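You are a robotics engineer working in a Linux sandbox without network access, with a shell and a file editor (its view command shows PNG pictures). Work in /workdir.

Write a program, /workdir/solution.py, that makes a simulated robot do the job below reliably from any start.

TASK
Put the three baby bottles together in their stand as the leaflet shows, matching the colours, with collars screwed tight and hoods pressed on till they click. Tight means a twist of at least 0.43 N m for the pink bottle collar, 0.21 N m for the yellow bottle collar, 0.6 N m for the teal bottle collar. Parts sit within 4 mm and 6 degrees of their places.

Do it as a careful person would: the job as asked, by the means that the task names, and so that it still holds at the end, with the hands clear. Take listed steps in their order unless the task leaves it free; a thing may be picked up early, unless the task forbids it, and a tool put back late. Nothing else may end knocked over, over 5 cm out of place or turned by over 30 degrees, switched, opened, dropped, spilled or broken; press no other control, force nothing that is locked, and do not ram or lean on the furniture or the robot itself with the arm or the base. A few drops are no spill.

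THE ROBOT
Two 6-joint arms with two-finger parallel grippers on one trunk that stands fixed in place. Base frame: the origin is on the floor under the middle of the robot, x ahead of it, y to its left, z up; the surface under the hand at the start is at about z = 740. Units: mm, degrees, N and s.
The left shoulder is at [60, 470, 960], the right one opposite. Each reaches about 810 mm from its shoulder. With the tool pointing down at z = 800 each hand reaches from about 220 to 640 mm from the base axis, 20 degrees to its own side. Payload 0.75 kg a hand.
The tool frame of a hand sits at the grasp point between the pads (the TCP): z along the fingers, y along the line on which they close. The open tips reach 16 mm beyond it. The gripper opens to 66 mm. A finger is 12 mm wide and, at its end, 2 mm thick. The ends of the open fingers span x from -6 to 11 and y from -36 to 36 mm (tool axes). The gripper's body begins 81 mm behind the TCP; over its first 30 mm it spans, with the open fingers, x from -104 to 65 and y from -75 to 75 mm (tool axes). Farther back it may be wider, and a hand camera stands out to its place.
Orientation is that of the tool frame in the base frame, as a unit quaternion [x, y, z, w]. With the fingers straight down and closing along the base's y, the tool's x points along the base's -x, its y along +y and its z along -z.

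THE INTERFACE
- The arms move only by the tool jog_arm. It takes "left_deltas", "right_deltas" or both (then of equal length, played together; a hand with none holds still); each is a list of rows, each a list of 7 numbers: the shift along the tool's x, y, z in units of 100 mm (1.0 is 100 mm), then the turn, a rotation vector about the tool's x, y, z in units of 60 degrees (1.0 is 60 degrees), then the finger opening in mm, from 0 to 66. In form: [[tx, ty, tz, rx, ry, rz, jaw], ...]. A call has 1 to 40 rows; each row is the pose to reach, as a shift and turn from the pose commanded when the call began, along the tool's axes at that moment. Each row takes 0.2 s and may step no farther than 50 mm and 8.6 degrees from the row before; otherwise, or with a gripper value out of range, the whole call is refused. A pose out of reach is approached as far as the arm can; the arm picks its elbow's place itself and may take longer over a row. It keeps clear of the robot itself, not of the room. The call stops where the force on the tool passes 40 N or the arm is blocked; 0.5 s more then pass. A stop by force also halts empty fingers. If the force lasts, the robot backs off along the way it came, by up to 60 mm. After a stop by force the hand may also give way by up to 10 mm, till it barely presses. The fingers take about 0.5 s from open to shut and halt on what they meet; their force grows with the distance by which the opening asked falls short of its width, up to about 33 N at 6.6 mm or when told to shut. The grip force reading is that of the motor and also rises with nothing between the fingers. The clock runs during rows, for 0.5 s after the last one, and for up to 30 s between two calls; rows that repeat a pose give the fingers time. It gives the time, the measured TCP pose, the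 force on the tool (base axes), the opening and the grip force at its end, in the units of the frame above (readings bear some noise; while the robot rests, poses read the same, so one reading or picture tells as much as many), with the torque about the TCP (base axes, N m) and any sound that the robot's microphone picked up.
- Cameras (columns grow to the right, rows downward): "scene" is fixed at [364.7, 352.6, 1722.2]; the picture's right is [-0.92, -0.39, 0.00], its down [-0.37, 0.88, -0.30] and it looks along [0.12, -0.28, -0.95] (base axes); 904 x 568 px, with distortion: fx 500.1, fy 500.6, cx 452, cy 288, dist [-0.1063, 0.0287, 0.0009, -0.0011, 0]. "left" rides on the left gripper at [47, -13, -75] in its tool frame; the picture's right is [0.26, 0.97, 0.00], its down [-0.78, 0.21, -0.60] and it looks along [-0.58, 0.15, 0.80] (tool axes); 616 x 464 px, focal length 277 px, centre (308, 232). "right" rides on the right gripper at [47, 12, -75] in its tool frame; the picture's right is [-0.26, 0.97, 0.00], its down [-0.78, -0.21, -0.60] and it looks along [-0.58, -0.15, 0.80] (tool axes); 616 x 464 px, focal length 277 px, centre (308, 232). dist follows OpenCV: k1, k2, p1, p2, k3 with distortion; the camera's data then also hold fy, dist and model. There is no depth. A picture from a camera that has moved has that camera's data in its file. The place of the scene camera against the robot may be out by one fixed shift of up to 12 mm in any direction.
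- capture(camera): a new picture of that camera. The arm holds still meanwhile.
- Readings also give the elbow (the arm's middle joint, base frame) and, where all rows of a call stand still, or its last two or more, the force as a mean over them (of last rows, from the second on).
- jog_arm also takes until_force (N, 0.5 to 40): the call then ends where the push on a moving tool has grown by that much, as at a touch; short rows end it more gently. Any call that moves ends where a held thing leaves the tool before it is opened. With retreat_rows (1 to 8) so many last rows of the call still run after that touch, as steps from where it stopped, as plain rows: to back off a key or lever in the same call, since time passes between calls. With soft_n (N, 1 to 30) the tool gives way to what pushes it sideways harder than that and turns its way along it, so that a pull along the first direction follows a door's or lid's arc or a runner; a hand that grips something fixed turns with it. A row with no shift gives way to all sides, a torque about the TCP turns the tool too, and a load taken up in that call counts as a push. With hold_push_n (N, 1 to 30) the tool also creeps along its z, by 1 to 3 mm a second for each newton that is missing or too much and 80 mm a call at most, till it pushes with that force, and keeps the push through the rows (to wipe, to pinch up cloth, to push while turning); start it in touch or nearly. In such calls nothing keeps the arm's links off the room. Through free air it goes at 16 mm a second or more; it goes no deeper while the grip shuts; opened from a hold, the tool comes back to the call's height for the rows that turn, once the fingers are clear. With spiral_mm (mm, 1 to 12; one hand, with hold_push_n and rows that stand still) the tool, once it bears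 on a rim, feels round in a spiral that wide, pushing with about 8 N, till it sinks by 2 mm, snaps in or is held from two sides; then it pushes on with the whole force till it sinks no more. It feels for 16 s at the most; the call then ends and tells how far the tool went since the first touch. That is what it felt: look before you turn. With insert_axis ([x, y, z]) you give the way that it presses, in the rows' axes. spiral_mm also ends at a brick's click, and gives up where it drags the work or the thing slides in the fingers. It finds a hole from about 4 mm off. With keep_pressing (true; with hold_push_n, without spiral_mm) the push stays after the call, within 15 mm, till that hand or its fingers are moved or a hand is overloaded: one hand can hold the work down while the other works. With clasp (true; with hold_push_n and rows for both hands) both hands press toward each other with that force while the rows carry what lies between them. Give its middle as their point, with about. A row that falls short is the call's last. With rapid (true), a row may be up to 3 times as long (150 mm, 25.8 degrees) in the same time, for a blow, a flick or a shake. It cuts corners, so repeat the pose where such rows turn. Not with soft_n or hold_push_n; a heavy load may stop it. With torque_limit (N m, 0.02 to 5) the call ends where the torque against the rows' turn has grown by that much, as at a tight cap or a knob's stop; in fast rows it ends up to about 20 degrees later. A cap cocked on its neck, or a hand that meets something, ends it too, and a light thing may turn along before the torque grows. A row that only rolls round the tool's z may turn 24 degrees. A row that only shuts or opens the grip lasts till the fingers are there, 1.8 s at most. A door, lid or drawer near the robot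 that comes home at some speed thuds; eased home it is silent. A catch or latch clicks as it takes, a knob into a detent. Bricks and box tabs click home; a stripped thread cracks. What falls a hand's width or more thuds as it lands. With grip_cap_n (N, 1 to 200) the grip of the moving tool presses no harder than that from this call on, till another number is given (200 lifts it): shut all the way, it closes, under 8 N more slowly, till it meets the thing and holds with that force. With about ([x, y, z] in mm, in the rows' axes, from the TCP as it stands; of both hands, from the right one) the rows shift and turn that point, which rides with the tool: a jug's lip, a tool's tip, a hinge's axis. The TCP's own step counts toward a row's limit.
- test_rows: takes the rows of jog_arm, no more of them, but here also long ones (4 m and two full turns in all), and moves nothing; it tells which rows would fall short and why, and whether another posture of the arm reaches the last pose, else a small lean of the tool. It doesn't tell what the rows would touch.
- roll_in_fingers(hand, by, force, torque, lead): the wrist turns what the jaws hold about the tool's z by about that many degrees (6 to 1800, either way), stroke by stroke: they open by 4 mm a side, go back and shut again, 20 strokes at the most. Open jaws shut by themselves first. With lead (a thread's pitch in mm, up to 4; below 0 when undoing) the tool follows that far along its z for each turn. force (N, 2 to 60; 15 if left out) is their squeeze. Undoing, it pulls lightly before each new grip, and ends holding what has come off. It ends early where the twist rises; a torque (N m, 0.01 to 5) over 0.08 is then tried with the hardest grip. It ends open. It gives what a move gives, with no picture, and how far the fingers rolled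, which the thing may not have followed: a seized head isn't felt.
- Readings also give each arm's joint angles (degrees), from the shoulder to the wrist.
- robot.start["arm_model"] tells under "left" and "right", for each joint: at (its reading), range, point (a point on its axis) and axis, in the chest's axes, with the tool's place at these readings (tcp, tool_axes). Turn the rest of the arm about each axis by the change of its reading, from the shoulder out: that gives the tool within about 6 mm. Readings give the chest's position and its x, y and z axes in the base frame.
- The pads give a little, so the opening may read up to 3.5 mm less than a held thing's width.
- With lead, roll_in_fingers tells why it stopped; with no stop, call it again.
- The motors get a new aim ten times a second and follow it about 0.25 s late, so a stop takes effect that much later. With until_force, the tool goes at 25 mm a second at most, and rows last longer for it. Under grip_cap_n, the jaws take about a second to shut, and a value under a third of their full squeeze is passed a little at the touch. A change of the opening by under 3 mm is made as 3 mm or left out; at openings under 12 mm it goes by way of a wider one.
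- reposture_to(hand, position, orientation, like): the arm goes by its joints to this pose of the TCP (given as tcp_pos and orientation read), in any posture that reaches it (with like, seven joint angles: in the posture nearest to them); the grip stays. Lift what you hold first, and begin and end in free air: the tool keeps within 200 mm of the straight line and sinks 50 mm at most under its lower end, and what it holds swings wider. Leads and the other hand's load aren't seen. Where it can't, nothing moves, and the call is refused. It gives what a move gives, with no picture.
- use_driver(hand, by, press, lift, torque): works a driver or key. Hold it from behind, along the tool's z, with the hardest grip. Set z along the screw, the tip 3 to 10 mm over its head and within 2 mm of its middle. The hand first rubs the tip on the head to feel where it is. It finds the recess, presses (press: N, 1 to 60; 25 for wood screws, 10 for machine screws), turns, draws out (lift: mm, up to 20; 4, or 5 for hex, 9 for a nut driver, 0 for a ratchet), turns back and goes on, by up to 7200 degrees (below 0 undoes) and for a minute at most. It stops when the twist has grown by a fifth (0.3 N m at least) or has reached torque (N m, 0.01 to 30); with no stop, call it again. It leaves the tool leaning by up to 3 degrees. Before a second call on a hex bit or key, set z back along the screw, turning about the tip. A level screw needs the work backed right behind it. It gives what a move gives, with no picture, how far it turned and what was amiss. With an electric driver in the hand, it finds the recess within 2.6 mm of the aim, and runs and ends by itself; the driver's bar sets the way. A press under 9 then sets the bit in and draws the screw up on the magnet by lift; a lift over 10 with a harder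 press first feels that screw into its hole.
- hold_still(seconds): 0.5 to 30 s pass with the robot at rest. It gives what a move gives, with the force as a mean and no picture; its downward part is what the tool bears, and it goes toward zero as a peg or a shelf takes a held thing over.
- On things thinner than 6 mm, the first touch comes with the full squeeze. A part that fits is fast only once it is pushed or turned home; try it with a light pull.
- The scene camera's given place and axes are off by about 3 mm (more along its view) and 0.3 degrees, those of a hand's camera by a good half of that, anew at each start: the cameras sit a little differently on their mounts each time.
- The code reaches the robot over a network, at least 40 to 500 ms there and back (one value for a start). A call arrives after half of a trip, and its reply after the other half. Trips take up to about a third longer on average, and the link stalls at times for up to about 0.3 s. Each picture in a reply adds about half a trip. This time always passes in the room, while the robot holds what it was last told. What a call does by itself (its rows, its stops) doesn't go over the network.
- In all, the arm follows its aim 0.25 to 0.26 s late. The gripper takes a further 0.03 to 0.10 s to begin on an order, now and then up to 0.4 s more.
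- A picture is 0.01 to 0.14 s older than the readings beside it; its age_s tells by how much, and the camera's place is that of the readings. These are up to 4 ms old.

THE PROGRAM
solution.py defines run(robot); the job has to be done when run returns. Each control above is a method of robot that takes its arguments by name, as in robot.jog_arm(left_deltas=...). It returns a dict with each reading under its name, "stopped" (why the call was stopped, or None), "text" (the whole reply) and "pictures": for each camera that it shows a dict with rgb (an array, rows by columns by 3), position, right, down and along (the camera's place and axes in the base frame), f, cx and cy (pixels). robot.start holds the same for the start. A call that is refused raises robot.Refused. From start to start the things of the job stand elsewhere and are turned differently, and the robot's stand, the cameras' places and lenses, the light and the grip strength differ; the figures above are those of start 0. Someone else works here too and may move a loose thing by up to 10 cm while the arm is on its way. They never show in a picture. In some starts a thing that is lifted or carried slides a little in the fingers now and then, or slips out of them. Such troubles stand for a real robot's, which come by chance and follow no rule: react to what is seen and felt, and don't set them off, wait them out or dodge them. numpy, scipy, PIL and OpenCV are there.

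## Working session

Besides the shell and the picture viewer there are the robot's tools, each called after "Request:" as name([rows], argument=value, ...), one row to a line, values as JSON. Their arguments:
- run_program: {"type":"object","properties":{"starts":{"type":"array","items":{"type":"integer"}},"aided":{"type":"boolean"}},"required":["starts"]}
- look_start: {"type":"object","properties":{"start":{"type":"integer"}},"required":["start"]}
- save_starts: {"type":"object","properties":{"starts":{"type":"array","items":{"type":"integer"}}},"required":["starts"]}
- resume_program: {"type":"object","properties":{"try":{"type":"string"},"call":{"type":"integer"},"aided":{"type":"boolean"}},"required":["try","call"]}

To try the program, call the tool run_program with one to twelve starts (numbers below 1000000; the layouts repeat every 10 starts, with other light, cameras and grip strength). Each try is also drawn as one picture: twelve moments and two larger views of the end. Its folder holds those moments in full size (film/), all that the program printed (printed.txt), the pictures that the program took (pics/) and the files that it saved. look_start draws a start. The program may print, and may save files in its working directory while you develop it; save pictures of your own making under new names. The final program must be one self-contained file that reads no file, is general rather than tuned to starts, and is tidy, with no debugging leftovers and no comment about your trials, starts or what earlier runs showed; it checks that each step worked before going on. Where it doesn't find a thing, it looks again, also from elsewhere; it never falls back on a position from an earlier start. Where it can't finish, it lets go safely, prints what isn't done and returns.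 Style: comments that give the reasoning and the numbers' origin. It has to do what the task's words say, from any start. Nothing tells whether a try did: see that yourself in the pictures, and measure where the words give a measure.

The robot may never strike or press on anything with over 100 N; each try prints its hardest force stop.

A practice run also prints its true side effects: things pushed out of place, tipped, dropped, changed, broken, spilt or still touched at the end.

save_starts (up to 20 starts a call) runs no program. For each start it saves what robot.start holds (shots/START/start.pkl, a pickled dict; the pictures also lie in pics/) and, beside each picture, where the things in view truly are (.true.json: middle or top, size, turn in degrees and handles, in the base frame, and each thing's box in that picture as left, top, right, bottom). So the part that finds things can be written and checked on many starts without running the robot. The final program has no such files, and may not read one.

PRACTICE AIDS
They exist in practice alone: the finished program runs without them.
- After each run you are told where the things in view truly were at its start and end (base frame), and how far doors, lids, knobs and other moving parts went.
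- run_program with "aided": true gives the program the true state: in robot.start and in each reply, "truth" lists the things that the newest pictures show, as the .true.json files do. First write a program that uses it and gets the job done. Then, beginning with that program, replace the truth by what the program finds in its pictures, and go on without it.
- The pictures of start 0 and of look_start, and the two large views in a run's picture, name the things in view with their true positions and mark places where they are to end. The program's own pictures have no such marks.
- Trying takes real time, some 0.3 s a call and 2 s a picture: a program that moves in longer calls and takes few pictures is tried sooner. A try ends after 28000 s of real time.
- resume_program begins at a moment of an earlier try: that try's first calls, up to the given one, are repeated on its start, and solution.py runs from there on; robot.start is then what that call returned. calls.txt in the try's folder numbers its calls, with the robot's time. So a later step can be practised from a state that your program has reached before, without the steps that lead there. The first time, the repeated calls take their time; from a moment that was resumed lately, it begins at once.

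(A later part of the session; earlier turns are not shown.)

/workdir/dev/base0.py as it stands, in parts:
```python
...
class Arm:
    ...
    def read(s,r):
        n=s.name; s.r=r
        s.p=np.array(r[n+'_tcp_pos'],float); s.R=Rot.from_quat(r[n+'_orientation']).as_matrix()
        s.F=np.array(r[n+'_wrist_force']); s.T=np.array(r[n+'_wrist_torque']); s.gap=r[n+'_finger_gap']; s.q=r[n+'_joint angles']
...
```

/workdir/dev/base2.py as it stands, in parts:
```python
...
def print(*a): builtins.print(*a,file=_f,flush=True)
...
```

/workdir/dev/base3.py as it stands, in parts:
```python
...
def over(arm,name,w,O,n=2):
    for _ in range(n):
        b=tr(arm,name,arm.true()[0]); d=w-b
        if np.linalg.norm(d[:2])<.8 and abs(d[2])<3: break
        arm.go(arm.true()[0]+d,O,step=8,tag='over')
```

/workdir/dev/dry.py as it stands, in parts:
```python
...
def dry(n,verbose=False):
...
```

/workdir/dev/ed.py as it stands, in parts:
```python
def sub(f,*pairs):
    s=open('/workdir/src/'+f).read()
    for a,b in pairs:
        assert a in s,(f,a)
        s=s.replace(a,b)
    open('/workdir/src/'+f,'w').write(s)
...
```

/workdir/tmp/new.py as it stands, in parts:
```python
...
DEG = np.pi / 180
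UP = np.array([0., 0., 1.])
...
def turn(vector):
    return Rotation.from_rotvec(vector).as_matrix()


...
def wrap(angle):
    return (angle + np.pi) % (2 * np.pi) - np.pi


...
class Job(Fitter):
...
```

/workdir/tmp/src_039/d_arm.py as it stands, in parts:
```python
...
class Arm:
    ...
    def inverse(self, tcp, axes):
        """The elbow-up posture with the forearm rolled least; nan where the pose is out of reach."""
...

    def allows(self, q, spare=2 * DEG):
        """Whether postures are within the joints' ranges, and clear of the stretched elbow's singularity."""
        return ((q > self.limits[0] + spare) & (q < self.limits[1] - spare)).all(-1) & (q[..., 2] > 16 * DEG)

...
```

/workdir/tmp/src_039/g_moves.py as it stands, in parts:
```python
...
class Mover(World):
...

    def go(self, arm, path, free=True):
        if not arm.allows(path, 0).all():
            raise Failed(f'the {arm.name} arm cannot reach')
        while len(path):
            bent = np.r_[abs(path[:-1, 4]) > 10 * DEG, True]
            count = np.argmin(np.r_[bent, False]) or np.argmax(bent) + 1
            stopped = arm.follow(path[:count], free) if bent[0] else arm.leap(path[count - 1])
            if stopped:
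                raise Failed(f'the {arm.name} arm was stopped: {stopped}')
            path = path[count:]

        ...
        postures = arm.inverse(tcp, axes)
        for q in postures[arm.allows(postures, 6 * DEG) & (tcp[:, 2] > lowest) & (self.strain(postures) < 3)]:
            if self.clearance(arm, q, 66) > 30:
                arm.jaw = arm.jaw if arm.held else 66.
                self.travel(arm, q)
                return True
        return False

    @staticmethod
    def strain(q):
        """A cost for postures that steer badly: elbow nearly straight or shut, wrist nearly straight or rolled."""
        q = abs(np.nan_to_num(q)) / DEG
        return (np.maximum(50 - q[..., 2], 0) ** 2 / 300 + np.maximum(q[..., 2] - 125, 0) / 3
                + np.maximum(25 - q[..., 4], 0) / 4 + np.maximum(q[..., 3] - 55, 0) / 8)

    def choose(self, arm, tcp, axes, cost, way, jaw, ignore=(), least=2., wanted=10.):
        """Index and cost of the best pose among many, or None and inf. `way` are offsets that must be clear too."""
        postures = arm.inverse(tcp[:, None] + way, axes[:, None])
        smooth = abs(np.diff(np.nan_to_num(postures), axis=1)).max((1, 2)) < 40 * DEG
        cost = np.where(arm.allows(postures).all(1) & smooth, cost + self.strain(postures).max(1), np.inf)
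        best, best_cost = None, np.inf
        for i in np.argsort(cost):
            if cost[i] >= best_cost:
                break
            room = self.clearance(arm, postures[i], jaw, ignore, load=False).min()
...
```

```bash
cd /workdir && grep -n "inverse(\|\.go(\|\.line(\|\.follow(" src/*.py; cat dev/ed.py; cat src/i_stand.py
```

```text
src/d_arm.py:35:        q = self.inverse(tcp, chest @ np.transpose(model['tool_axes']))
src/d_arm.py:68:    def inverse(self, tcp, axes):
src/d_arm.py:219:        return self.inverse(first + t * (tcp - first), turn(t * swing) @ first_axes)
src/g_moves.py:48:        postures = arm.inverse(tcp + height * UP - back, axes)
src/g_moves.py:72:                return self.go(arm, path)
src/g_moves.py:81:            stopped = arm.follow(path[:count], free) if bent[0] else arm.leap(path[count - 1])
src/g_moves.py:90:            self.go(arm, arm.line(arm.q, tcp, axes, step))
src/g_moves.py:97:        return arm.inverse(point, pointing(arm.bearing(point), 0))
src/g_moves.py:105:        path = arm.line(arm.q, tcp - distance * axes[:, 2] + 5 * UP, axes, 12.)
src/g_moves.py:106:        self.go(arm, leading(path, arm.allows(path)))
src/g_moves.py:119:        postures = arm.inverse(tcp, axes)
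src/g_moves.py:136:        postures = arm.inverse(tcp[:, None] + way, axes[:, None])
src/i_stand.py:22:        self.travel(arm, arm.inverse(start, axes))
src/i_stand.py:95:                    path = arm.inverse(ats + turned @ point + [[0 * UP], [50 * UP]], turned @ local).swapaxes(0, 1)
src/i_stand.py:114:        self.travel(arm, arm.inverse(ats[0] + turned[0] @ point + 50 * UP, turned[0] @ local))
src/i_stand.py:124:        self.go(arm, arm.inverse(ats + turned @ point + np.linspace(at - ats[0], 0, len(ats)), turned @ local))
src/i_stand.py:159:            postures = arm.inverse(tcp, axes)
src/i_stand.py:196:        self.go(arm, arm.inverse((points[1:] + points[:-1]) / 2, axes), free=False)
src/j_parts.py:87:        self.travel(arm, arm.inverse(planned - self.back_off(thing) * axes[:, 2], axes))
src/j_parts.py:127:            above = arm.line(arm.q, tcp + 5 * UP, axes, 6.)
src/j_parts.py:130:            self.go(arm, np.vstack([above, arm.line(above[-1], tcp, axes, 3.)]))
src/j_parts.py:190:        self.travel(arm, arm.inverse(*self.line_up(arm, thing.goal() + HANDLING[thing.kind].hover * UP, axes)))
src/j_parts.py:227:                self.travel(arm, arm.inverse(tcp[i] + 40 * UP, axes[i]))
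src/k_job.py:34:        self.travel(arm, arm.inverse(collar.point(66), axes))
src/k_job.py:77:        self.travel(arm, arm.inverse(over(25), axes))
src/k_job.py:83:        self.go(arm, arm.line(arm.q, over(-3), axes, 3.), free=False)
src/k_job.py:146:                    self.go(arm, arm.sweep(arm.q, self.raised(arm, arm.q, 40), .3))
def sub(f,*pairs):
    s=open('/workdir/src/'+f).read()
    for a,b in pairs:
        assert a in s,(f,a)
        s=s.replace(a,b)
    open('/workdir/src/'+f,'w').write(s)
def between(f,a,b,new):
    s=open('/workdir/src/'+f).read(); i=s.index(a); j=s.index(b,i+1) if b else len(s)
    open('/workdir/src/'+f,'w').write(s[:i]+new+s[j:])


# -------------------------------------------------------------------------------------------------------- the stand

class Setter(Finder):
    """Screwing takes both hands, so the stand is slid to where both reach all of its wells, and afterwards back."""
    LOW = 57.                       # a bottle in its well is held at this height, which just clears the stand
    PIVOT = 155.                    # measured: led sideways by an end well, the stand turns so far past its middle

    def holding(self, well, axes, ignore):
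        """The pose from which the right hand moves in to hold the bottle in a well, or None; `axes` are the stand's."""
        off = np.radians([0, -8, 8, -16, 16])
        axes = pointing(self.across(axes, self.right.bearing(well)) + off, 80 * DEG)
        tcp = well + (WELL_FLOOR + self.LOW) * UP - 3 * axes[..., 2]
        way = np.linspace(0, 1, 5)[:, None] * (35 * UP - 70 * axes[:, None, :, 2])
        i, _ = self.choose(self.right, tcp, axes, abs(off) * 5, way, 66, ignore, 1., 8.)
        return None if i is None else (tcp[i] + way[i, -1], axes[i])

    def hold(self, arm, bottle, start, axes):
        """Takes hold of a bottle in its well from the side, coming from `start`."""
        arm.jaw = 66.
        self.travel(arm, arm.inverse(start, axes))
        before = bottle.point()
        self.look(arm.camera, self.other(arm).camera)
        if not bottle.seen or norm(bottle.point() - before) > 8:
            raise Failed(f'the {bottle.name} is not where it was', bottle)
        self.shift(arm, bottle.point(self.LOW) - 3 * axes[:, 2], axes, 8., within=1.5)
        arm.grip(0)
        if not 48 < arm.gap < 56:
            raise Failed(f'the fingers missed the {bottle.name}', bottle)

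    def workable(self, at, axes, spare=0.):
        """Whether, with the stand there, the left hand can stand upright over each well and the right can hold.

        With `spare`, that must also be so once the stand has slid that far away, or toward the platform.
        """
        wells = at + self.stand.shape.wells @ axes.T
        if norm((wells - self.left.shoulder)[:, :2]).max() > 560 - spare:       # its reach above a teat is 575
            return False
        if norm((wells - self.right.shoulder)[:, :2]).max() > 700 - spare:      # for collars, at a tilt of 40 degrees
            return False
        ignore = [self.left, *self.left.fingers, self.stand] + [thing for thing in self.things if thing.part
                                                                and (thing.kind != 'hood' or thing.seated)]
        return len(self.twists) == 3 or all(self.holding(well, axes, ignore) for well in wells - [spare, 0, 0])

    def elbow_room(self, ats, axes):
        """The stand's clearance from what lies on the table, for each of many poses."""
        rim = self.stand.skin[self.stand.skin[:, 2] < 15]
        ignore = [TABLE, self.stand, *self.arms, *self.left.fingers, *self.right.fingers]
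        return self.room(ats[:, None] + rim @ axes.swapaxes(1, 2), ignore + [t for t in self.things if t.seated])

    def near_well(self, arm):
        """The end well that is nearer to the arm, in the stand's frame."""
        at, axes = self.stand.pose()
        return min(self.stand.shape.wells[::2], key=lambda well: norm(at + axes @ well - arm.shoulder))

    def work_poses(self, well):
        """Free and workable poses of the stand with this well toward the robot, the best first.

        A row that points at the robot, a little left of the middle, is as near as can be to both shoulders.
        """
        offs = np.mgrid[-20:61:10, -40:101:20, -30:21:10].reshape(3, -1).T
        for dx, dy, yaw in offs[np.argsort(norm(offs / [20, 20, 10]), kind='stable')]:
            at, axes = np.array([345 + dx, 90 + dy, TABLE_Z]), about_z((170 + yaw) * DEG - heading(well))
            if self.elbow_room(at[None], axes[None])[0] > 10 and self.workable(at, axes, 15):
                yield at, axes

    def drags(self, well):
        """Ways of the stand to a work pose, as positions and axes. The well leads and the rest trails behind it."""
        at, axes = self.stand.pose()
        t = np.linspace(0, 1, 46)
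        for goal, last in self.work_poses(well):
            swing, a, b = heading((last @ axes.T)[:, 0]), at + axes @ well, goal + last @ well
            for power, bulge in ((1, 0), (.7, 0), (1.5, 0), (1, 40), (1, -40), (1.5, 40), (.7, -40)):
                turned = about_z(swing * (t ** power if power >= 1 else 1 - (1 - t) ** (1 / power))) @ axes
                aside = np.outer(4 * t * (1 - t) * bulge, unit(np.cross(UP, b - a)))
                ats = a + np.outer(t, b - a) + aside - turned @ well
                room = self.elbow_room(ats, turned)
                if (room > np.minimum(room[0] - 3 + 15 * t, 12)).all():
                    yield ats, turned

    def plan_drag(self):
        """An arm, a way for the stand, and a grip on it (a point and tool axes in its frame).

        Where no grip lasts all along a way, it takes the longest stretch, and the next drag goes on from there.
        """
        best, best_cost = None, 40      # each of a way's 46 poses that is not reached costs 1
        for arm, nearer in (*zip(self.arms, self.arms), *permutations(self.arms)):
            well, ignore = self.near_well(nearer), self.unhindered(arm, self.stand)
            walls = [well + unit(well) * 37.5, well + [0, 35, 0], well - [0, 35, 0]]    # the middles of its thin walls
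            for ats, turned in islice(self.drags(well), 12):
                for wall, side, tilt in product(walls, (90, -90), (0, 15, 30)):
                    local = pointing(heading(wall - well) + side * DEG, tilt * DEG)
                    point = wall + 27 * UP - local @ [3.5, 0, 8]
                    path = arm.inverse(ats + turned @ point + [[0 * UP], [50 * UP]], turned @ local).swapaxes(0, 1)
                    smooth = abs(np.diff(path, axis=0, prepend=path[:1])).max(2) < 10 * DEG
                    path = leading(path, (arm.allows(path, 8 * DEG) & smooth).all(1))
                    cost = lambda: len(ats) - len(path) + self.strain(path[:, 0]).max(initial=0) + tilt / 15
                    if cost() < best_cost:
                        path = leading(path, self.clearance(arm, path, 40, ignore).min(1) > 5)
                    if cost() < best_cost:
                        best, best_cost = (arm, ats[:len(path)], turned[:len(path)], point, local), cost()
                if best and len(best[1]) == len(ats):
                    return best
        if not best:
            raise Failed('there is no way to bring the stand within reach of both hands', self.stand)
        return best

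    def bring_stand(self):
        """Slides the empty stand toward the reach of both hands, by the wall of an end well."""
        stand, (arm, ats, turned, point, local) = self.stand, self.plan_drag()
        self.park(self.other(arm))
        arm.jaw = 42.
        self.travel(arm, arm.inverse(ats[0] + turned[0] @ point + 50 * UP, turned[0] @ local))
        self.look(arm.camera)
        at, axes = stand.pose()
        if not stand.seen or norm(at - ats[0]) > 8:
            raise Failed('the stand is not where it was', stand)
        self.shift(arm, at + axes @ point, axes @ local, 8., within=2.)
        arm.grip(0)
        if not 10 < arm.gap < 22:
            raise Failed('the fingers missed the wall of the well', stand)
        self.home = self.home or (at, axes)
        self.go(arm, arm.inverse(ats + turned @ point + np.linspace(at - ats[0], 0, len(ats)), turned @ local))
        stand.put(None, ats[-1], turned[-1], (6, 6, .2), (.05, .05, 4), ats[-1] + turned[-1] @ point)
        arm.grip(36)
        self.shift(arm, arm.pose()[0] + 50 * UP)
        self.review_stand(arm)

    def review_stand(self, arm):
        self.inspect(arm, self.stand.point(30), arm.bearing(self.stand.point()), 25 * DEG, 320)
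        self.look(arm.camera, self.overhead)
        if not self.stand.seen:
            raise Failed('the stand has not followed the hand', self.stand)

    def swing(self, end, target):
        """The stand's positions and axes as one of its pivots swings round the other to a point, or draws it along."""
        at, axes = self.stand.pose()
        pivot, t, span = at - axes @ end, np.linspace(0, 1, 16), 2 * norm(end)
        angles = heading(axes @ end) + t * wrap(heading(target - pivot) - heading(axes @ end))
        radii = span + t * max(norm(target - pivot) - span, 0)          # pushed, it would jackknife
        leads, yaws = pivot + about_z(angles)[..., 0] * radii[:, None], []
        for lead in leads:
            pivot = lead + span * unit(pivot - lead)
            yaws.append(heading(lead - pivot) - heading(end))
        return leads - about_z(yaws) @ end, about_z(yaws)

    def shunts(self, bottle, goal):
        """The ways for either arm to lead this end bottle toward the stand's goal, as (what is left to do, plan)."""
        stand, now = self.stand, (self.stand.at, self.stand.axes)
        pivot = self.PIVOT * unit(bottle.seat * [1, 1, 0])
        ats, turned = self.swing(pivot, goal[0] + goal[1] @ pivot)
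        room = self.elbow_room(ats, turned)
        left = sum(norm(ats + turned @ end - goal[0] - goal[1] @ end) for end in (pivot, -pivot))
        axes = pointing(*mesh(np.arange(0, 360, 10) * DEG, np.radians([64, 70, 76])))   # any steeper meets the hood
        for arm in self.arms:
            # Each grip is tried at each pose of the way, and drawn back from there.
            tcp = (ats + turned @ bottle.seat + self.LOW * UP)[:, None, None] - axes[..., 2] * [[[3]], [[73]]]
            postures = arm.inverse(tcp, axes)
            smooth = abs(np.diff(postures, axis=0, prepend=postures[:1, :1].repeat(2, 1))).max(-1) < 40 * DEG
            cost = np.where(arm.allows(postures, 5 * DEG) & smooth & (abs(postures[..., 4]) > 15 * DEG),
                            self.strain(postures), np.inf).max(1)
            for k in range(len(ats)):
                cost[k] = cost[:k + 1].max(0)
                alive = np.flatnonzero(cost[k] < np.inf)
                if not len(alive) or room[k] < min(room[0] - 1, 4):
                    break
                stand.at, stand.axes = ats[k], turned[k]
                clear = self.clearance(arm, postures[k, :, alive], 66, self.unhindered(arm, bottle)).min(1)
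                stand.at, stand.axes = now
                cost[k, alive] = np.maximum(cost[k, alive], np.where(clear > 3, (12 - clear) / 2, np.inf))
                i = cost[k].argmin()
                if left[k] < left[0] - 10:
                    yield left[k] + 5 * cost[k, i], (arm, bottle, ats[:k + 1], turned[:k + 1], axes[i])

    def plan_shunt(self, goal):
        """The arguments of the `shunt` that brings the stand nearest to a pose, or None."""
        ways = [way for bottle in self.bottles.values() if bottle.seat[0] for way in self.shunts(bottle, goal)]
        return min([(np.inf, None)] + ways, key=lambda way: way[0])[1]

    def plan_return(self):
        """A shunt toward the stand's first place; where a tray's corner bars it, toward 30 mm farther from that."""
        at, axes = self.home
        ats = at + np.outer([-30, 30], axes[:, 0])
        aside = ats[self.elbow_room(ats, axes[None]).argmax()]
        return self.plan_shunt(self.home) or self.astray(.8) and self.plan_shunt((aside, axes))

    def shunt(self, arm, bottle, ats, turned, axes):
        """Slides one end of the filled stand through these poses, by the bottle in it."""
        points = ats + turned @ bottle.seat + self.LOW * UP - 3 * axes[:, 2]
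        self.park(self.other(arm))
        self.hold(arm, bottle, points[0] - 70 * axes[:, 2], axes)
        self.home = self.home or self.stand.pose()
        # Half steps keep it slow; the hand stays 1 mm low, so as not to lift the bottle in its well.
        points = np.repeat(points + arm.pose()[0] - points[0] - UP, 2, axis=0)
        self.go(arm, arm.inverse((points[1:] + points[:-1]) / 2, axes), free=False)
        self.stand.put(None, ats[-1], turned[-1], (5, 5, .2), (.05, .05, 5), points[-1])
        arm.grip(66)
        self.withdraw(arm, 70)
        self.review_stand(arm)

    def astray(self, share):
        """Whether the stand is out of its first place by more than this share of the 50 mm and 30 degrees allowed."""
        at, axes = self.stand.pose()
        return self.home and (norm(at - self.home[0]) > share * 50
                              or axes[:, 0] @ self.home[1][:, 0] < np.cos(share * 30 * DEG))
```

```bash
cd /workdir && cat src/k_job.py; cat src/a_head.py
```

```text
# ---------------------------------------------------------------------------------------------------------- the job

class Job(Fitter):
    TIGHT = dict(pink=.43, yellow=.21, teal=.6)     # N m, from the task
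    STEPS = 60                      # the job has about 25 steps; the rest are for making good what goes wrong
    REPEATS = 5                     # how often it gets over the very same setback

    def stroke(self, goal, pace):
        """Turns the gripped collar through the wrist's range, or till the twist reaches the goal. Gives its peak."""
        arm, peak, wary, stale = self.left, 0., 0, 0
        while arm.read[5] < 148 * DEG and peak < goal and stale < 20:
            if wary:
                # The wrist winds up by 0.2 N m a degree, so the last of the way goes in small steps.
                stopped = arm.roll(DEG, DEG)
                wary = 10 if arm.torque[2] > .15 else wary - 1
                stale = stale + 1 if .15 < arm.torque[2] < peak else 0      # no gain: one of the grips slips
            else:
                stopped = arm.roll(min(152 * DEG - arm.read[5], 39 * pace), pace, torque_limit=.12)
                wary = 10 if stopped or arm.torque[2] > .2 else 0
            peak = max(peak, arm.torque[2])
            if stopped == 'out of reach':
                break
        return peak

    def tighten(self, colour):
        """The right hand holds the bottle while the left screws its collar down."""
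        arm, bottle, collar = self.left, self.bottles[colour], self.collars[colour]
        axes = pointing(arm.bearing(collar.point()) + 130 * DEG, 0)     # the wrist wound back for a long stroke
        arm.jaw = 62.
        if self.right.pose()[1][2, 2] < -.5:
            self.park(self.right)
        self.travel(arm, arm.inverse(collar.point(66), axes))
        self.look(arm.camera)
        if collar.missed:
            raise Failed(f'the {collar.name} is not where it was', collar)
        start = self.holding(bottle.point(-WELL_FLOOR), self.stand.pose()[1], [])
        if not start:
            raise Failed(f'the {bottle.name} cannot be held')
        self.hold(self.right, bottle, *start)
        # The wrist's own friction adds about 0.05 N m to the reading. It aims higher, as far as the grips hold.
        enough, goal, peak = self.TIGHT[colour] + .05, self.TIGHT[colour] + .22, 0.
        for strokes in range(8):
            self.jostled(colour, 1.)
            self.look(arm.camera)
            if collar.missed:
                raise Failed(f'the {collar.name} is not on its bottle', collar)
            self.shift(arm, collar.point(17), pointing(heading(arm.pose()[1][:, 1]) - np.pi / 2, 0), 8., within=1.8)
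            arm.grip(0)
            if not 42 < arm.gap < 49:
                raise Failed(f'the fingers missed the {collar.name}', collar)
            # The thread outlasts two strokes. Then it goes slowly, as a stop comes a quarter of a second late.
            peak = max(peak, self.stroke(goal, (5 if strokes < 2 else 1.5) * DEG))
            arm.grip(62)
            collar.loosen((.3, .3, 1.5), .5)
            if peak >= enough + .1 * (strokes < 4):
                break
            arm.roll(-130 * DEG - arm.read[5], 20 * DEG)
        self.shift(arm, collar.point(70))
        self.right.grip(66)
        self.shift(self.right, *start)
        self.jostled(colour, .3)
        self.look(self.right.camera, arm.camera)
        # A cocked collar resists too, but stays high.
        if peak < enough or not collar.seen or collar.at[2] > collar.seat[2] - THREAD / 2:
            raise Failed(f'the {collar.name} does not come tight')
        self.twists[colour] = peak

    def press(self, colour):
        """Presses a hood home with the fingertips, a few newtons more at a time, till the microphone hears it."""
        arm, hood = self.left, self.hoods[colour]
        axes = pointing(arm.bearing(hood.point()), 8 * DEG)
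        over = lambda height: hood.point(hood.shape.height + height) - axes @ Finger.TIP
        self.watch(self.right)
        arm.jaw = 12.
        self.travel(arm, arm.inverse(over(25), axes))
        self.look(arm.camera, self.right.camera)
        if not hood.seen or not hood.fits(*hood.pose()):
            raise Failed(f'the {hood.name} is not on its collar', hood)
        self.shift(arm, over(6), axes, 6., within=1.5)
        arm.heard = ''
        self.go(arm, arm.line(arm.q, over(-3), axes, 3.), free=False)
        # Each joint is aimed off by what a push straight down would bend it, so that the tips do not skid.
        aim, start, push = arm.aim, over(0), np.zeros(3)
        while 'snap' not in arm.heard and arm.force[2] < 36 and push[2] > -60:
            push += np.r_[.5 * (start - arm.pose()[0])[:2], -3]
            if arm.command(np.array([aim + push @ arm.jacobian(arm.q)[:3] / arm.STIFFNESS] * 2)):
                break
        arm.command(np.linspace(arm.aim, aim, 6)[1:])
        self.shift(arm, over(30), axes)
        self.jostled(colour, .3)
        if 'snap' not in arm.heard:
            raise Failed(f'the {hood.name} did not click', hood)
        self.clicked.add(colour)

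    def check(self):
        """A last look from both sides; the teats were seen before the hoods covered them."""
        for arm in self.arms:
            self.watch(arm)
        self.look(self.left.camera, self.right.camera)
        for thing in self.things:
            if thing.part and thing.kind != 'teat' and not (thing.seen and thing.fits(*thing.pose())):
                raise Failed(f'the {thing.name} is not in its place', thing)

    def step(self):
        """Does the first thing in the leaflet's order that is still to do. Gives False once there is none."""
        loose = lambda parts: [part for part in parts.values() if not part.seated]
        now = self.stand.pose()
        if self.bottles['pink'].base is None:
            self.survey()
        elif len(loose(self.bottles)) == 3 and not self.workable(*now):
            self.bring_stand()
        elif parts := loose(self.bottles):
            self.fit_part(self.left, parts)
        elif (self.undone() and not self.workable(*now)
              and (plan := self.plan_shunt(next(self.work_poses(self.near_well(self.left)), now)))):
            self.shunt(*plan)
        elif parts := loose(self.teats):
            self.fit_part(self.left, parts)
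        elif parts := loose(self.collars):
            self.fit_part(self.right, parts)
        elif colours := [colour for colour in COLOURS if colour not in self.twists]:
            self.tighten(colours[0])
        elif parts := loose(self.hoods):
            self.fit_part(self.right, parts)
        elif colours := [colour for colour in COLOURS if colour not in self.clicked]:
            self.press(colours[0])
        elif self.astray(.5) and (plan := self.plan_return()):
            self.shunt(*plan)
        else:
            self.check()
            return False
        return True

    def free_hands(self, lost):
        """Leaves both hands empty, open and drawn back. What they held is added to `lost`."""
        for arm in self.arms:
            thing = arm.held
            if thing:
                lost.append(thing)
                # Empty fingers have shut by now; over the seat they may have caught what the part was to go on.
                how = HANDLING[thing.kind]
                least = how.gaps[0] if norm(thing.point() - thing.goal()) < how.hover + 10 else 5
                if arm.gap > least and not thing.fits(*thing.pose()):       # in its seat, it would lift its bottle
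                    self.go(arm, arm.sweep(arm.q, self.raised(arm, arm.q, 40), .3))
                    self.set_down(arm)
                else:
                    self.release(arm)
                    thing.known = False
            elif arm.jaw == 0:
                arm.grip(min(arm.gap + 22, 66))
            if self.clearance(arm, arm.q) < 15:
                self.withdraw(arm, 65)

    def undone(self):
        parts = [f'{thing.colour} {thing.kind} not seated' for thing in self.things if thing.part and not thing.seated]
        return (parts + [f'{colour} collar not tight' for colour in COLOURS if colour not in self.twists]
                + [f'{colour} hood not clicked' for colour in COLOURS if colour not in self.clicked])

    def run(self):
        lost, setbacks, shaken, checked = [], [], False, False
        troubles = Failed, self.robot.Refused, ValueError       # the last comes of sums with a pose out of reach
        for _ in range(self.STEPS):
            try:
                if shaken:
                    self.free_hands(lost)
                while lost:
                    self.find(lost[-1])
                    lost = [thing for thing in lost if thing is not lost[-1]]
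                shaken, checked = False, not self.step()
            except troubles as trouble:
                print('Setback:', trouble)
                setbacks.append(str(trouble))
                shaken, suspect = True, getattr(trouble, 'suspect', None)
                lost += [suspect] if suspect else []
            if checked or shaken and setbacks.count(setbacks[-1]) > self.REPEATS:
                break
        try:
            self.free_hands(lost)
            for arm in self.arms:
                self.park(arm)
        except troubles as trouble:
            print('The hands are not clear:', trouble)
        left = self.undone() + ['stand not back in its place'] * bool(self.astray(1)) + ['last check'] * (not checked)
        if left:
            print('Not done:', ', '.join(left))
        else:
            print('Done. Twists read:', ', '.join(f'{colour} {twist:.2f} N m' for colour, twist in self.twists.items()))


def run(robot):
    Job(robot).run()
"""Assembles three baby bottles in their stand.

Lengths are in mm and in the base frame; angles are in radians unless a name or a comment says degrees.
"""
from itertools import islice, permutations, product
from typing import NamedTuple

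import cv2
import numpy as np
from scipy.spatial import ConvexHull
from scipy.spatial.transform import Rotation

DEG = np.pi / 180
UP = np.array([0., 0., 1.])


class Failed(Exception):
    """A step did not work. The text says why; `suspect` is a thing that may not be where it is believed to be."""

    def __init__(self, text, suspect=None):
        super().__init__(text)
        self.suspect = suspect


def norm(v):
    return np.linalg.norm(v, axis=-1)


def unit(v):
    return v / (norm(v)[..., None] + 1e-12)


def turn(vector):
    return Rotation.from_rotvec(vector).as_matrix()


def turn_vector(matrix):
    return Rotation.from_matrix(matrix).as_rotvec()


def about(axis, angle):
    i, j = (axis + 1) % 3, (axis + 2) % 3
    matrix = np.zeros(np.shape(angle) + (3, 3))
    matrix[..., axis, axis] = 1
    matrix[..., i, i] = matrix[..., j, j] = np.cos(angle)
    matrix[..., j, i], matrix[..., i, j] = np.sin(angle), -np.sin(angle)
    return matrix


def about_y(angle):
    return about(1, angle)


def about_z(angle):
    return about(2, angle)


def pointing(yaw, tilt):
    """Tool axes with the fingers down, then swung by tilt toward the heading yaw; they close across that heading."""
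    return about_z(yaw) @ about_y(np.pi - np.asarray(tilt))


def heading(v):
    return np.arctan2(v[..., 1], v[..., 0])


def wrap(angle):
    return (angle + np.pi) % (2 * np.pi) - np.pi


def mesh(*values):
    """All combinations of the values, as one flat array for each."""
    return [grid.ravel() for grid in np.meshgrid(*values, indexing='ij')]


def leading(items, good):
    """The items before the first one that is not good."""
    return items[np.cumprod(good) > 0]


def skew(v):
    return np.cross(np.eye(3), v)
```

```bash
cd /workdir && cat > tmp/e40.py <<'EOF'
exec(open('/workdir/dev/ed.py').read())
sub('d_arm.py',
('''    def allows(self, q, spare''',
'''    @staticmethod
    def unflipped(start, path):
        """The same poses, with the forearm rolling on past a quarter turn where `inverse` throws the wrist over."""
        before = np.vstack([start, path])[:-1]
        flips = (abs(path - before)[:, 3] > np.pi / 2) & (np.minimum(abs(path), abs(before))[:, 4] > 10 * DEG)
        twins = wrap(path * [1, 1, 1, 1, -1, 1] + [0, 0, 0, np.pi, 0, np.pi])
        return np.where(np.cumsum(flips)[:, None] % 2, twins, path)

    def allows(self, q, spare'''),
('''        return self.inverse(first + t * (tcp - first), turn(t * swing) @ first_axes)''',
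'''        return self.unflipped(start, self.inverse(first + t * (tcp - first), turn(t * swing) @ first_axes))'''))
sub('g_moves.py',
('''        postures = arm.inverse(tcp + height * UP - back, axes)
''','''        postures = np.vstack([arm.unflipped(q, up[None]) for up in arm.inverse(tcp + height * UP - back, axes)])
'''),
('''    def go(self, arm, path, free=True):
''','''    def go(self, arm, path, free=True):
        path = arm.unflipped(arm.q, path)
'''))
EOF
python3 tmp/e40.py; cat dev/dry.py; cat dev/dry10.sh; cat dev/rand.py | head -80; cat dev/build.sh
```

```text
# dry run of the planning: perfect arm, perfect eyes
import sys; sys.path.insert(0,'/workdir/dev')
from off import *
from layouts import load
class Dry(Job):
    def look(s,*c):
        for t in s.things: t.seen=True; t.missed=False; t.sightings=5
    def discover(s,v): pass
    def read_labels(s,v): pass
def dry(n,verbose=False):
    st,_=pickle.load(open(f'/workdir/runs/014_start{n or 10}/calls.pkl','rb')); j=Dry(Fake(st)); tr=load(n); stat=dict(rows=0)
    for th in j.things:
        t=[t for t in tr if th.name.split()[-1]==t['name'].split()[-1] and (th.paint not in COLOURS or th.paint in t['name'])][0]; tr.remove(t)
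        th.put(None,[*t['centre'][:2],t['foot_top_z'][0]],about_z(t['yaw']*DEG),0,0); th.known=True
    j.labels=np.eye(3)*3
    for a in j.arms:
        def follow(path,free=True,a=a): a.read=path[-1].copy(); stat['rows']+=len(path); a.gap=a.gap if a.held else a.jaw
        def grip(jaw,force=200,a=a):
            a.jaw=a.gap=jaw
            if jaw==0:
                th=min([t for t in j.things if t.kind!='tray'],key=lambda t:t.shape.distance(((a.pose()[0]+8*a.pose()[1][:,2]-t.point())@t.pose()[1])[None])[0]); a.gap=dict(stand=14,bottle=53,teat=18,collar=46,hood=44)[th.kind]
        def sink(d,f,a=a): a.read=a.inverse(a.pose()[0]-d*UP,a.pose()[1])
        a.sink=sink
        def roll(ang,step,a=a,**o): min(j.collars.values(),key=lambda c:norm(c.point()-a.pose()[0])).at[2]=107; a.read=a.read+np.eye(6)[5]*ang; a.torque=np.array([0,0,1.]); return 'x'
        def command(aims,a=a,**o): a.heard='snap'
        a.follow,a.grip,a.roll,a.command=follow,grip,roll,command; a.leap=lambda q,a=a: a.follow(q[None])
    for name in('bring_stand','take','put','tighten','press','watch','shunt'):
        def wrapd(*x,f=getattr(j,name),name=name):
            t0=time.time(); r0=stat['rows']; th=x[0].held if name=='put' else x[1] if name=='take' else None; f(*x)
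            a=x[0] if x and isinstance(x[0],Arm) else j.left
            if verbose: print(f'  {name} {th.name if th else ""} {time.time()-t0:.1f}s rows {stat["rows"]-r0}',(a.q/DEG).round(),'tilt',round(np.arccos(-a.pose()[1][2,2])/DEG))
            if name=='shunt': print('shunt',j.stand.point()-j.home[0],round(heading((j.stand.axes@j.home[1].T)[:,0])/DEG),end=' ')
            if name=='bring_stand': print(n,'stand',j.stand.point(),round(heading(j.stand.axes[:,0])/DEG),end=' ' if not verbose else '\n')
        setattr(j,name,wrapd)
    hold=j.hold
    def hold2(a,b,s,ax):
        hold(a,b,s,ax)
        if len(j.clicked)==3: print('\n  ',a.name,b.name,(a.q/DEG).round(),'head',round(heading(ax[:,2])/DEG),'tilt',round(np.arccos(-ax[2,2])/DEG),end=' ')
    j.hold=hold2
    t0=time.time()
    j.STEPS=34; j.run(); print(n,stat,f'{time.time()-t0:.0f}s')
if __name__=='__main__':
    for n in sys.argv[1].split(','): dry(int(n),len(sys.argv)>2)
cd /workdir; export OMP_NUM_THREADS=1; (python3 dev/dry.py 0,1,2,3,4 > tmp/o1 2>&1 & sleep 1; python3 dev/dry.py 5,6,7,8,9 > tmp/o2 2>&1; wait; cat tmp/o1 tmp/o2)
# dry runs on random layouts
import sys; sys.path.insert(0,'/workdir/dev')
import dry as D, io, contextlib, copy
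from dry import *
base=load(4)
def layout(seed):
    r=np.random.default_rng(seed); U=r.uniform
    while True:
        sy=U(0,145); P=dict(stand=(U(440,610),sy,U(-130,-68)),L=(U(440,680),sy+U(235,305),U(-117,-72)),R=(U(410,590),sy-U(230,330),U(-115,-75)))
        if P['L'][1]>430: continue
        rim=Stand().skin(10); rim=rim[rim[:,2]<5]@about_z(P['stand'][2]*DEG).T+[*P['stand'][:2],0]
        if all(Tray().distance((rim-[*P[k][:2],0])@about_z(P[k][2]*DEG)).min()>12 for k in 'LR'): break
    tr=copy.deepcopy(base); trays={('L' if t['centre'][1]>0 else 'R'):copy.deepcopy(t) for t in tr if 'tray' in t['name']}
    for t in tr:
        if 'stand' in t['name']: t['centre'][:2],t['yaw']=P['stand'][:2],P['stand'][2]; continue
        k='L' if t['centre'][1]>100 else 'R'; o=trays[k]; d=P[k][2]-o['yaw']
        t['centre']=about_z(d*DEG)@(np.array(t['centre'])-o['centre'])+[*P[k][:2],o['centre'][2]]; t['yaw']+=d
    return tr,P
for seed in range(int(sys.argv[1]),int(sys.argv[2])):
    tr,P=layout(seed); D.load=lambda n:tr; out=io.StringIO()
    if len(sys.argv)>3: print(P); dry(4,True); continue
    with contextlib.redirect_stdout(out): dry(4)
    o=out.getvalue(); sb=[l[l.index('Setback'):] for l in o.splitlines() if 'Setback' in l]
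    print(seed,'OK' if 'Done.' in o else 'FAIL',[tuple(round(x) for x in p) for p in P.values()],'drags',o.count(' stand ['),'shunts',o.count('shunt'),o.split()[-1],sorted(set(sb)),o[o.index('Not done'):][:40] if 'Not done' in o else '',flush=True)
cd /workdir; if [ "$1" = final ]; then cat src/*.py > solution.py; else cat src/*.py dev/harness.py dev/state.py dev/trace.py > solution.py; fi; python3 -m py_compile solution.py
```

```bash
cd /workdir && export OMP_NUM_THREADS=1 && python3 dev/dry.py 0 | tail -2 && (python3 dev/dry.py 0,1,2,3,4 v > tmp/b1 2>&1 & sleep 1; python3 dev/dry.py 5,6,7,8,9 v > tmp/b2 2>&1; wait); grep -hE "put .*(hood|collar)|Done|Not done|Setback|rows'" tmp/b1 tmp/b2 | awk '/put/{printf "%s:%s(e%s) ", substr($3,1,1), $NF, $(NF-5); next} {print}'
```

```text
   left pink bottle [-43.  50. 101. -88.  61. 148.] head -120 tilt 64 shunt [ 0.4 -0.1  0. ] 0 Done. Twists read: pink 1.00 N m, yellow 1.00 N m, teal 1.00 N m
0 {'rows': 1650} 10s
c:32(e76.) c:32(e65.) c:32(e46.) h:32(e63.) h:32(e74.) h:32(e43.) Done. Twists read: pink 1.00 N m, yellow 1.00 N m, teal 1.00 N m
0 {'rows': 1650} 9s
c:32(e76.) c:32(e65.) c:32(e46.) h:32(e63.) h:32(e74.) h:32(e43.) Done. Twists read: pink 1.00 N m, yellow 1.00 N m, teal 1.00 N m
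1 {'rows': 1666} 9s
c:32(e76.) c:32(e65.) c:32(e46.) h:32(e63.) h:32(e74.) h:32(e43.) Done. Twists read: pink 1.00 N m, yellow 1.00 N m, teal 1.00 N m
2 {'rows': 1686} 9s
c:32(e76.) c:32(e65.) c:32(e46.) h:32(e63.) h:32(e74.) h:32(e43.) Done. Twists read: pink 1.00 N m, yellow 1.00 N m, teal 1.00 N m
3 {'rows': 1638} 9s
c:32(e76.) c:32(e65.) c:32(e46.) h:32(e63.) h:32(e74.) h:32(e43.) Done. Twists read: pink 1.00 N m, yellow 1.00 N m, teal 1.00 N m
4 {'rows': 1629} 8s
c:32(e76.) c:32(e65.) c:32(e46.) h:32(e63.) h:32(e74.) h:32(e43.) Done. Twists read: pink 1.00 N m, yellow 1.00 N m, teal 1.00 N m
5 {'rows': 1661} 9s
c:32(e76.) c:32(e65.) c:32(e46.) h:32(e63.) h:32(e74.) h:32(e43.) Done. Twists read: pink 1.00 N m, yellow 1.00 N m, teal 1.00 N m
6 {'rows': 1666} 10s
c:32(e76.) c:32(e65.) c:32(e46.) h:32(e63.) h:32(e74.) h:32(e43.) Done. Twists read: pink 1.00 N m, yellow 1.00 N m, teal 1.00 N m
7 {'rows': 1675} 10s
c:32(e76.) c:32(e65.) c:32(e46.) h:32(e63.) h:32(e74.) h:32(e43.) Done. Twists read: pink 1.00 N m, yellow 1.00 N m, teal 1.00 N m
8 {'rows': 1735} 11s
c:32(e76.) c:32(e65.) c:32(e46.) Setback: cannot convert float NaN to integer
h:32(e63.) h:32(e74.) h:32(e43.) Done. Twists read: pink 1.00 N m, yellow 1.00 N m, teal 1.00 N m
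9 {'rows': 1756} 12s
```

```bash
cd /workdir && export OMP_NUM_THREADS=1 && grep -n -B4 -A4 Setback tmp/b2 | cut -c1-150; cat > tmp/d9.py <<'EOF'
import sys; sys.path.insert(0,'/workdir/dev')
from dry import *
import traceback
o=Job.step
def step(s):
    try: return o(s)
    except ValueError:
        traceback.print_exc(); print([ (a.q/DEG).round() for a in s.arms]); raise
Job.step=step
dry(9)
EOF
python3 tmp/d9.py 2>&1 | tail -30; cat dev/off.py | head -20
```

```text
251-  watch  0.0s rows 0 [-14. -19. 123. -45.  57.  76.] tilt 45
252-  take teal collar 0.0s rows 28 [ 19.  45.  88.  45.  29. -77.] tilt 32
253-  put teal collar 0.1s rows 31 [ 53.  53.  46.  13.  52. -24.] tilt 32
254-  tighten  0.1s rows 111 [-63.  29.  82.   0.  69.  65.] tilt 0
255:Setback: cannot convert float NaN to integer
256-  tighten  0.2s rows 72 [-46.  50.  47.   0.  84.  65.] tilt 0
257-  watch  0.0s rows 12 [-14. -19. 123. -45.  57.  76.] tilt 45
258-  take yellow hood 0.1s rows 31 [ 27.  41.  95. -48.  28.  82.] tilt 32
259-  put yellow hood 0.1s rows 36 [63. 40. 63. -0. 45.  0.] tilt 32
9 stand [345.  90. 740.] 0 
   right teal bottle [ 44.  73.  57. -70. -48.  47.] head 90 tilt 76 shunt [-185.8  -30.8    0. ] 89 
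   left pink bottle [-44.  50. 101. -89.  61. 148.] head -120 tilt 64 shunt [-22.9  20.3   0. ] 22 
   left pink bottle [-27.  54.  99.  43. -48. -19.] head -60 tilt 70 shunt [18.2  1.8  0. ] 5 Done. Twists read: pink 1.00 N m, yellow 1.00 N m, teal 1.00 N m
9 {'rows': 1756} 12s
import pickle,sys,glob,time,cv2,numpy as np
np.set_printoptions(suppress=True,precision=1,linewidth=220)
def source(files='abcdef'): return ''.join(open(f).read() for f in sorted(glob.glob('/workdir/src/*.py')) if f.split('/')[-1][0] in files)
_s=source('abcdefghijk')
if open('/workdir/tmp/m.py').read()!=_s: open('/workdir/tmp/m.py','w').write(_s)
pass ; sys.path.insert(0,'/workdir/tmp')
import m; from m import *
class Fake:
    class Refused(Exception): pass
    def __init__(s,start): s.start=start
    def capture(s,camera): return s.next
def decode(r):
    r=dict(r); r['pictures']={k:{**v,'rgb':cv2.imdecode(v['rgb'],1)} for k,v in r['pictures'].items()}; return r
def truth_of(th,tr):
    c=[t for t in tr if (th.name.split()[-1]==t['name'].split()[-1]) and (th.paint not in COLOURS or th.paint in t['name'])]
    return min(c,key=lambda t:norm(np.array(t['centre'])-th.point())) if c else None
def draw(view,fits,sc=1):
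    im=cv2.resize(np.clip(view.rgb,0,255).astype(np.uint8),None,fx=sc,fy=sc,interpolation=cv2.INTER_CUBIC)
    for th,f in fits.items():
        if not f: continue
```

```bash
cd /workdir && export OMP_NUM_THREADS=1 && sed -i 's/^dry(9)/for n in (5,6,7,8,9): dry(n)/' tmp/d9.py && python3 tmp/d9.py 2>&1 | grep -v shunt | tail -30; sed -n 244,258p tmp/b2
```

```text
5 stand [345.  90. 740.] 0 
5 {'rows': 1661} 10s
6 stand [345.  90. 740.] 0 
6 {'rows': 1666} 10s
7 stand [345.  90. 740.] 0 
7 {'rows': 1675} 10s
8 stand [345.  90. 740.] 0 
8 {'rows': 1735} 11s
9 stand [345.  90. 740.] 0 
9 {'rows': 1756} 11s
  put teat 0.1s rows 24 [-46.  30.  76.   0.  54.  -0.] tilt 20
  watch  0.0s rows 11 [-14. -19. 123. -45.  57.  76.] tilt 45
  take pink collar 0.0s rows 30 [ 28.  55.  68. -29.  31.  50.] tilt 32
  put pink collar 0.1s rows 36 [71. 35. 76.  0. 37. -0.] tilt 32
  watch  0.0s rows 0 [-14. -19. 123. -45.  57.  76.] tilt 45
  take yellow collar 0.0s rows 32 [ 46.  42.  95. -47.  45. 110.] tilt 32
  put yellow collar 0.1s rows 36 [63. 42. 65. -0. 41.  0.] tilt 32
  watch  0.0s rows 0 [-14. -19. 123. -45.  57.  76.] tilt 45
  take teal collar 0.0s rows 28 [ 19.  45.  88.  45.  29. -77.] tilt 32
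  put teal collar 0.1s rows 31 [ 53.  53.  46.  13.  52. -24.] tilt 32
  tighten  0.1s rows 111 [-63.  29.  82.   0.  69.  65.] tilt 0
Setback: cannot convert float NaN to integer
  tighten  0.2s rows 72 [-46.  50.  47.   0.  84.  65.] tilt 0
  watch  0.0s rows 12 [-14. -19. 123. -45.  57.  76.] tilt 45
  take yellow hood 0.1s rows 31 [ 27.  41.  95. -48.  28.  82.] tilt 32
```

```bash
cd /workdir && export OMP_NUM_THREADS=1 && grep -n "random\|set(" src/*.py; sed -i 's/^for n in (5,6,7,8,9): dry(n)/for n in (5,6,7,8,9): dry(n,True)/' tmp/d9.py && python3 tmp/d9.py 2>&1 | grep -v "^  [a-z]" | tail -40
```

```text
src/e_vision.py:165:        best, spread, random = np.zeros(6), 1.3 * np.eye(6), np.random.default_rng(0)
src/e_vision.py:170:            tries = best + random.normal(size=(int(np.clip(30 * blur ** 2, 150, 2500)), 6)) @ spread.T
src/f_world.py:53:        self.twists, self.clicked = {}, set()       # by colour: the tight collars' twists, and the hoods that are home
  File "/workdir/tmp/d9.py", line 6, in step
    try: return o(s)
                ~^^^
  File "/workdir/tmp/m.py", line 1938, in step
    self.tighten(colours[0])
    ~~~~~~~~~~~~^^^^^^^^^^^^
  File "/workdir/dev/dry.py", line 31, in wrapd
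    if verbose: print(f'  {name} {th.name if th else ""} {time.time()-t0:.1f}s rows {stat["rows"]-r0}',(a.q/DEG).round(),'tilt',round(np.arccos(-a.pose()[1][2,2])/DEG))
                                                                                                                                ~~~~~^^^^^^^^^^^^^^^^^^^^^^^^^^^^^^^^^^
ValueError: cannot convert float NaN to integer
 tilt 20

   right teal bottle [ 44.  73.  57. -70. -48.  47.] head 90 tilt 76   shunt  0.3s rows 107 [ 54.  10. 102.   1.  44.  -3.] tilt 25
shunt [-156.7  -59.2    0. ] 65 
   left pink bottle [-51.  53. 113.  32. -64.  -7.] head -80 tilt 76   shunt  0.2s rows 108 [-41.  26.  81.  -1.  49.   2.] tilt 25
shunt [-0.  0.  0.] 0   watch  0.0s rows 6 [-59.   4. 104.  36.  38. -53.] tilt 45
Done. Twists read: pink 1.00 N m, yellow 1.00 N m, teal 1.00 N m
7 {'rows': 1675} 10s
8 stand [345.  90. 740.] 0

   left teal bottle [-26.  62.  73. -74.  68. 131.] head -110 tilt 64   shunt  0.4s rows 119 [-53.   8. 103.  -1.  43.   3.] tilt 25
shunt [-190.7  -94.4    0. ] 87 
   left pink bottle [-39.  52.  96. -83.  64. 144.] head -120 tilt 64   shunt  0.3s rows 92 [-35.  13.  98.  -1.  44.   3.] tilt 25
shunt [-46.2   6.8   0. ] 17 
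   left pink bottle [-18.  51. 109.  39. -53. -13.] head -50 tilt 70   shunt  0.4s rows 84 [-33.  21.  88.  -1.  46.   2.] tilt 25
shunt [-0.  0.  0.] 0   watch  0.0s rows 5 [-44.  -4. 112.  25.  32. -35.] tilt 45
Done. Twists read: pink 1.00 N m, yellow 1.00 N m, teal 1.00 N m
8 {'rows': 1735} 11s
9 stand [345.  90. 740.] 0
[array([-53.,  37.,  68.,   0.,  74.,  65.]), array([ 46.,  54.,  94., -54., -59.,  26.])]
Setback: cannot convert float NaN to integer

   right teal bottle [ 44.  73.  57. -70. -48.  47.] head 90 tilt 76   shunt  0.3s rows 111 [ 59.   7. 105.   1.  43.  -3.] tilt 25
shunt [-185.8  -30.8    0. ] 89 
   left pink bottle [-44.  50. 101. -89.  61. 148.] head -120 tilt 64   shunt  0.3s rows 122 [-44.  19.  90.  -1.  46.   2.] tilt 25
shunt [-22.9  20.3   0. ] 22 
   left pink bottle [-27.  54.  99.  43. -48. -19.] head -60 tilt 70   shunt  0.4s rows 84 [-43.  26.  80.  -1.  49.   2.] tilt 25
shunt [18.2  1.8  0. ] 5   watch  0.0s rows 5 [-49.   1. 106.  15.  29. -21.] tilt 45
Done. Twists read: pink 1.00 N m, yellow 1.00 N m, teal 1.00 N m
9 {'rows': 1756} 12s
```

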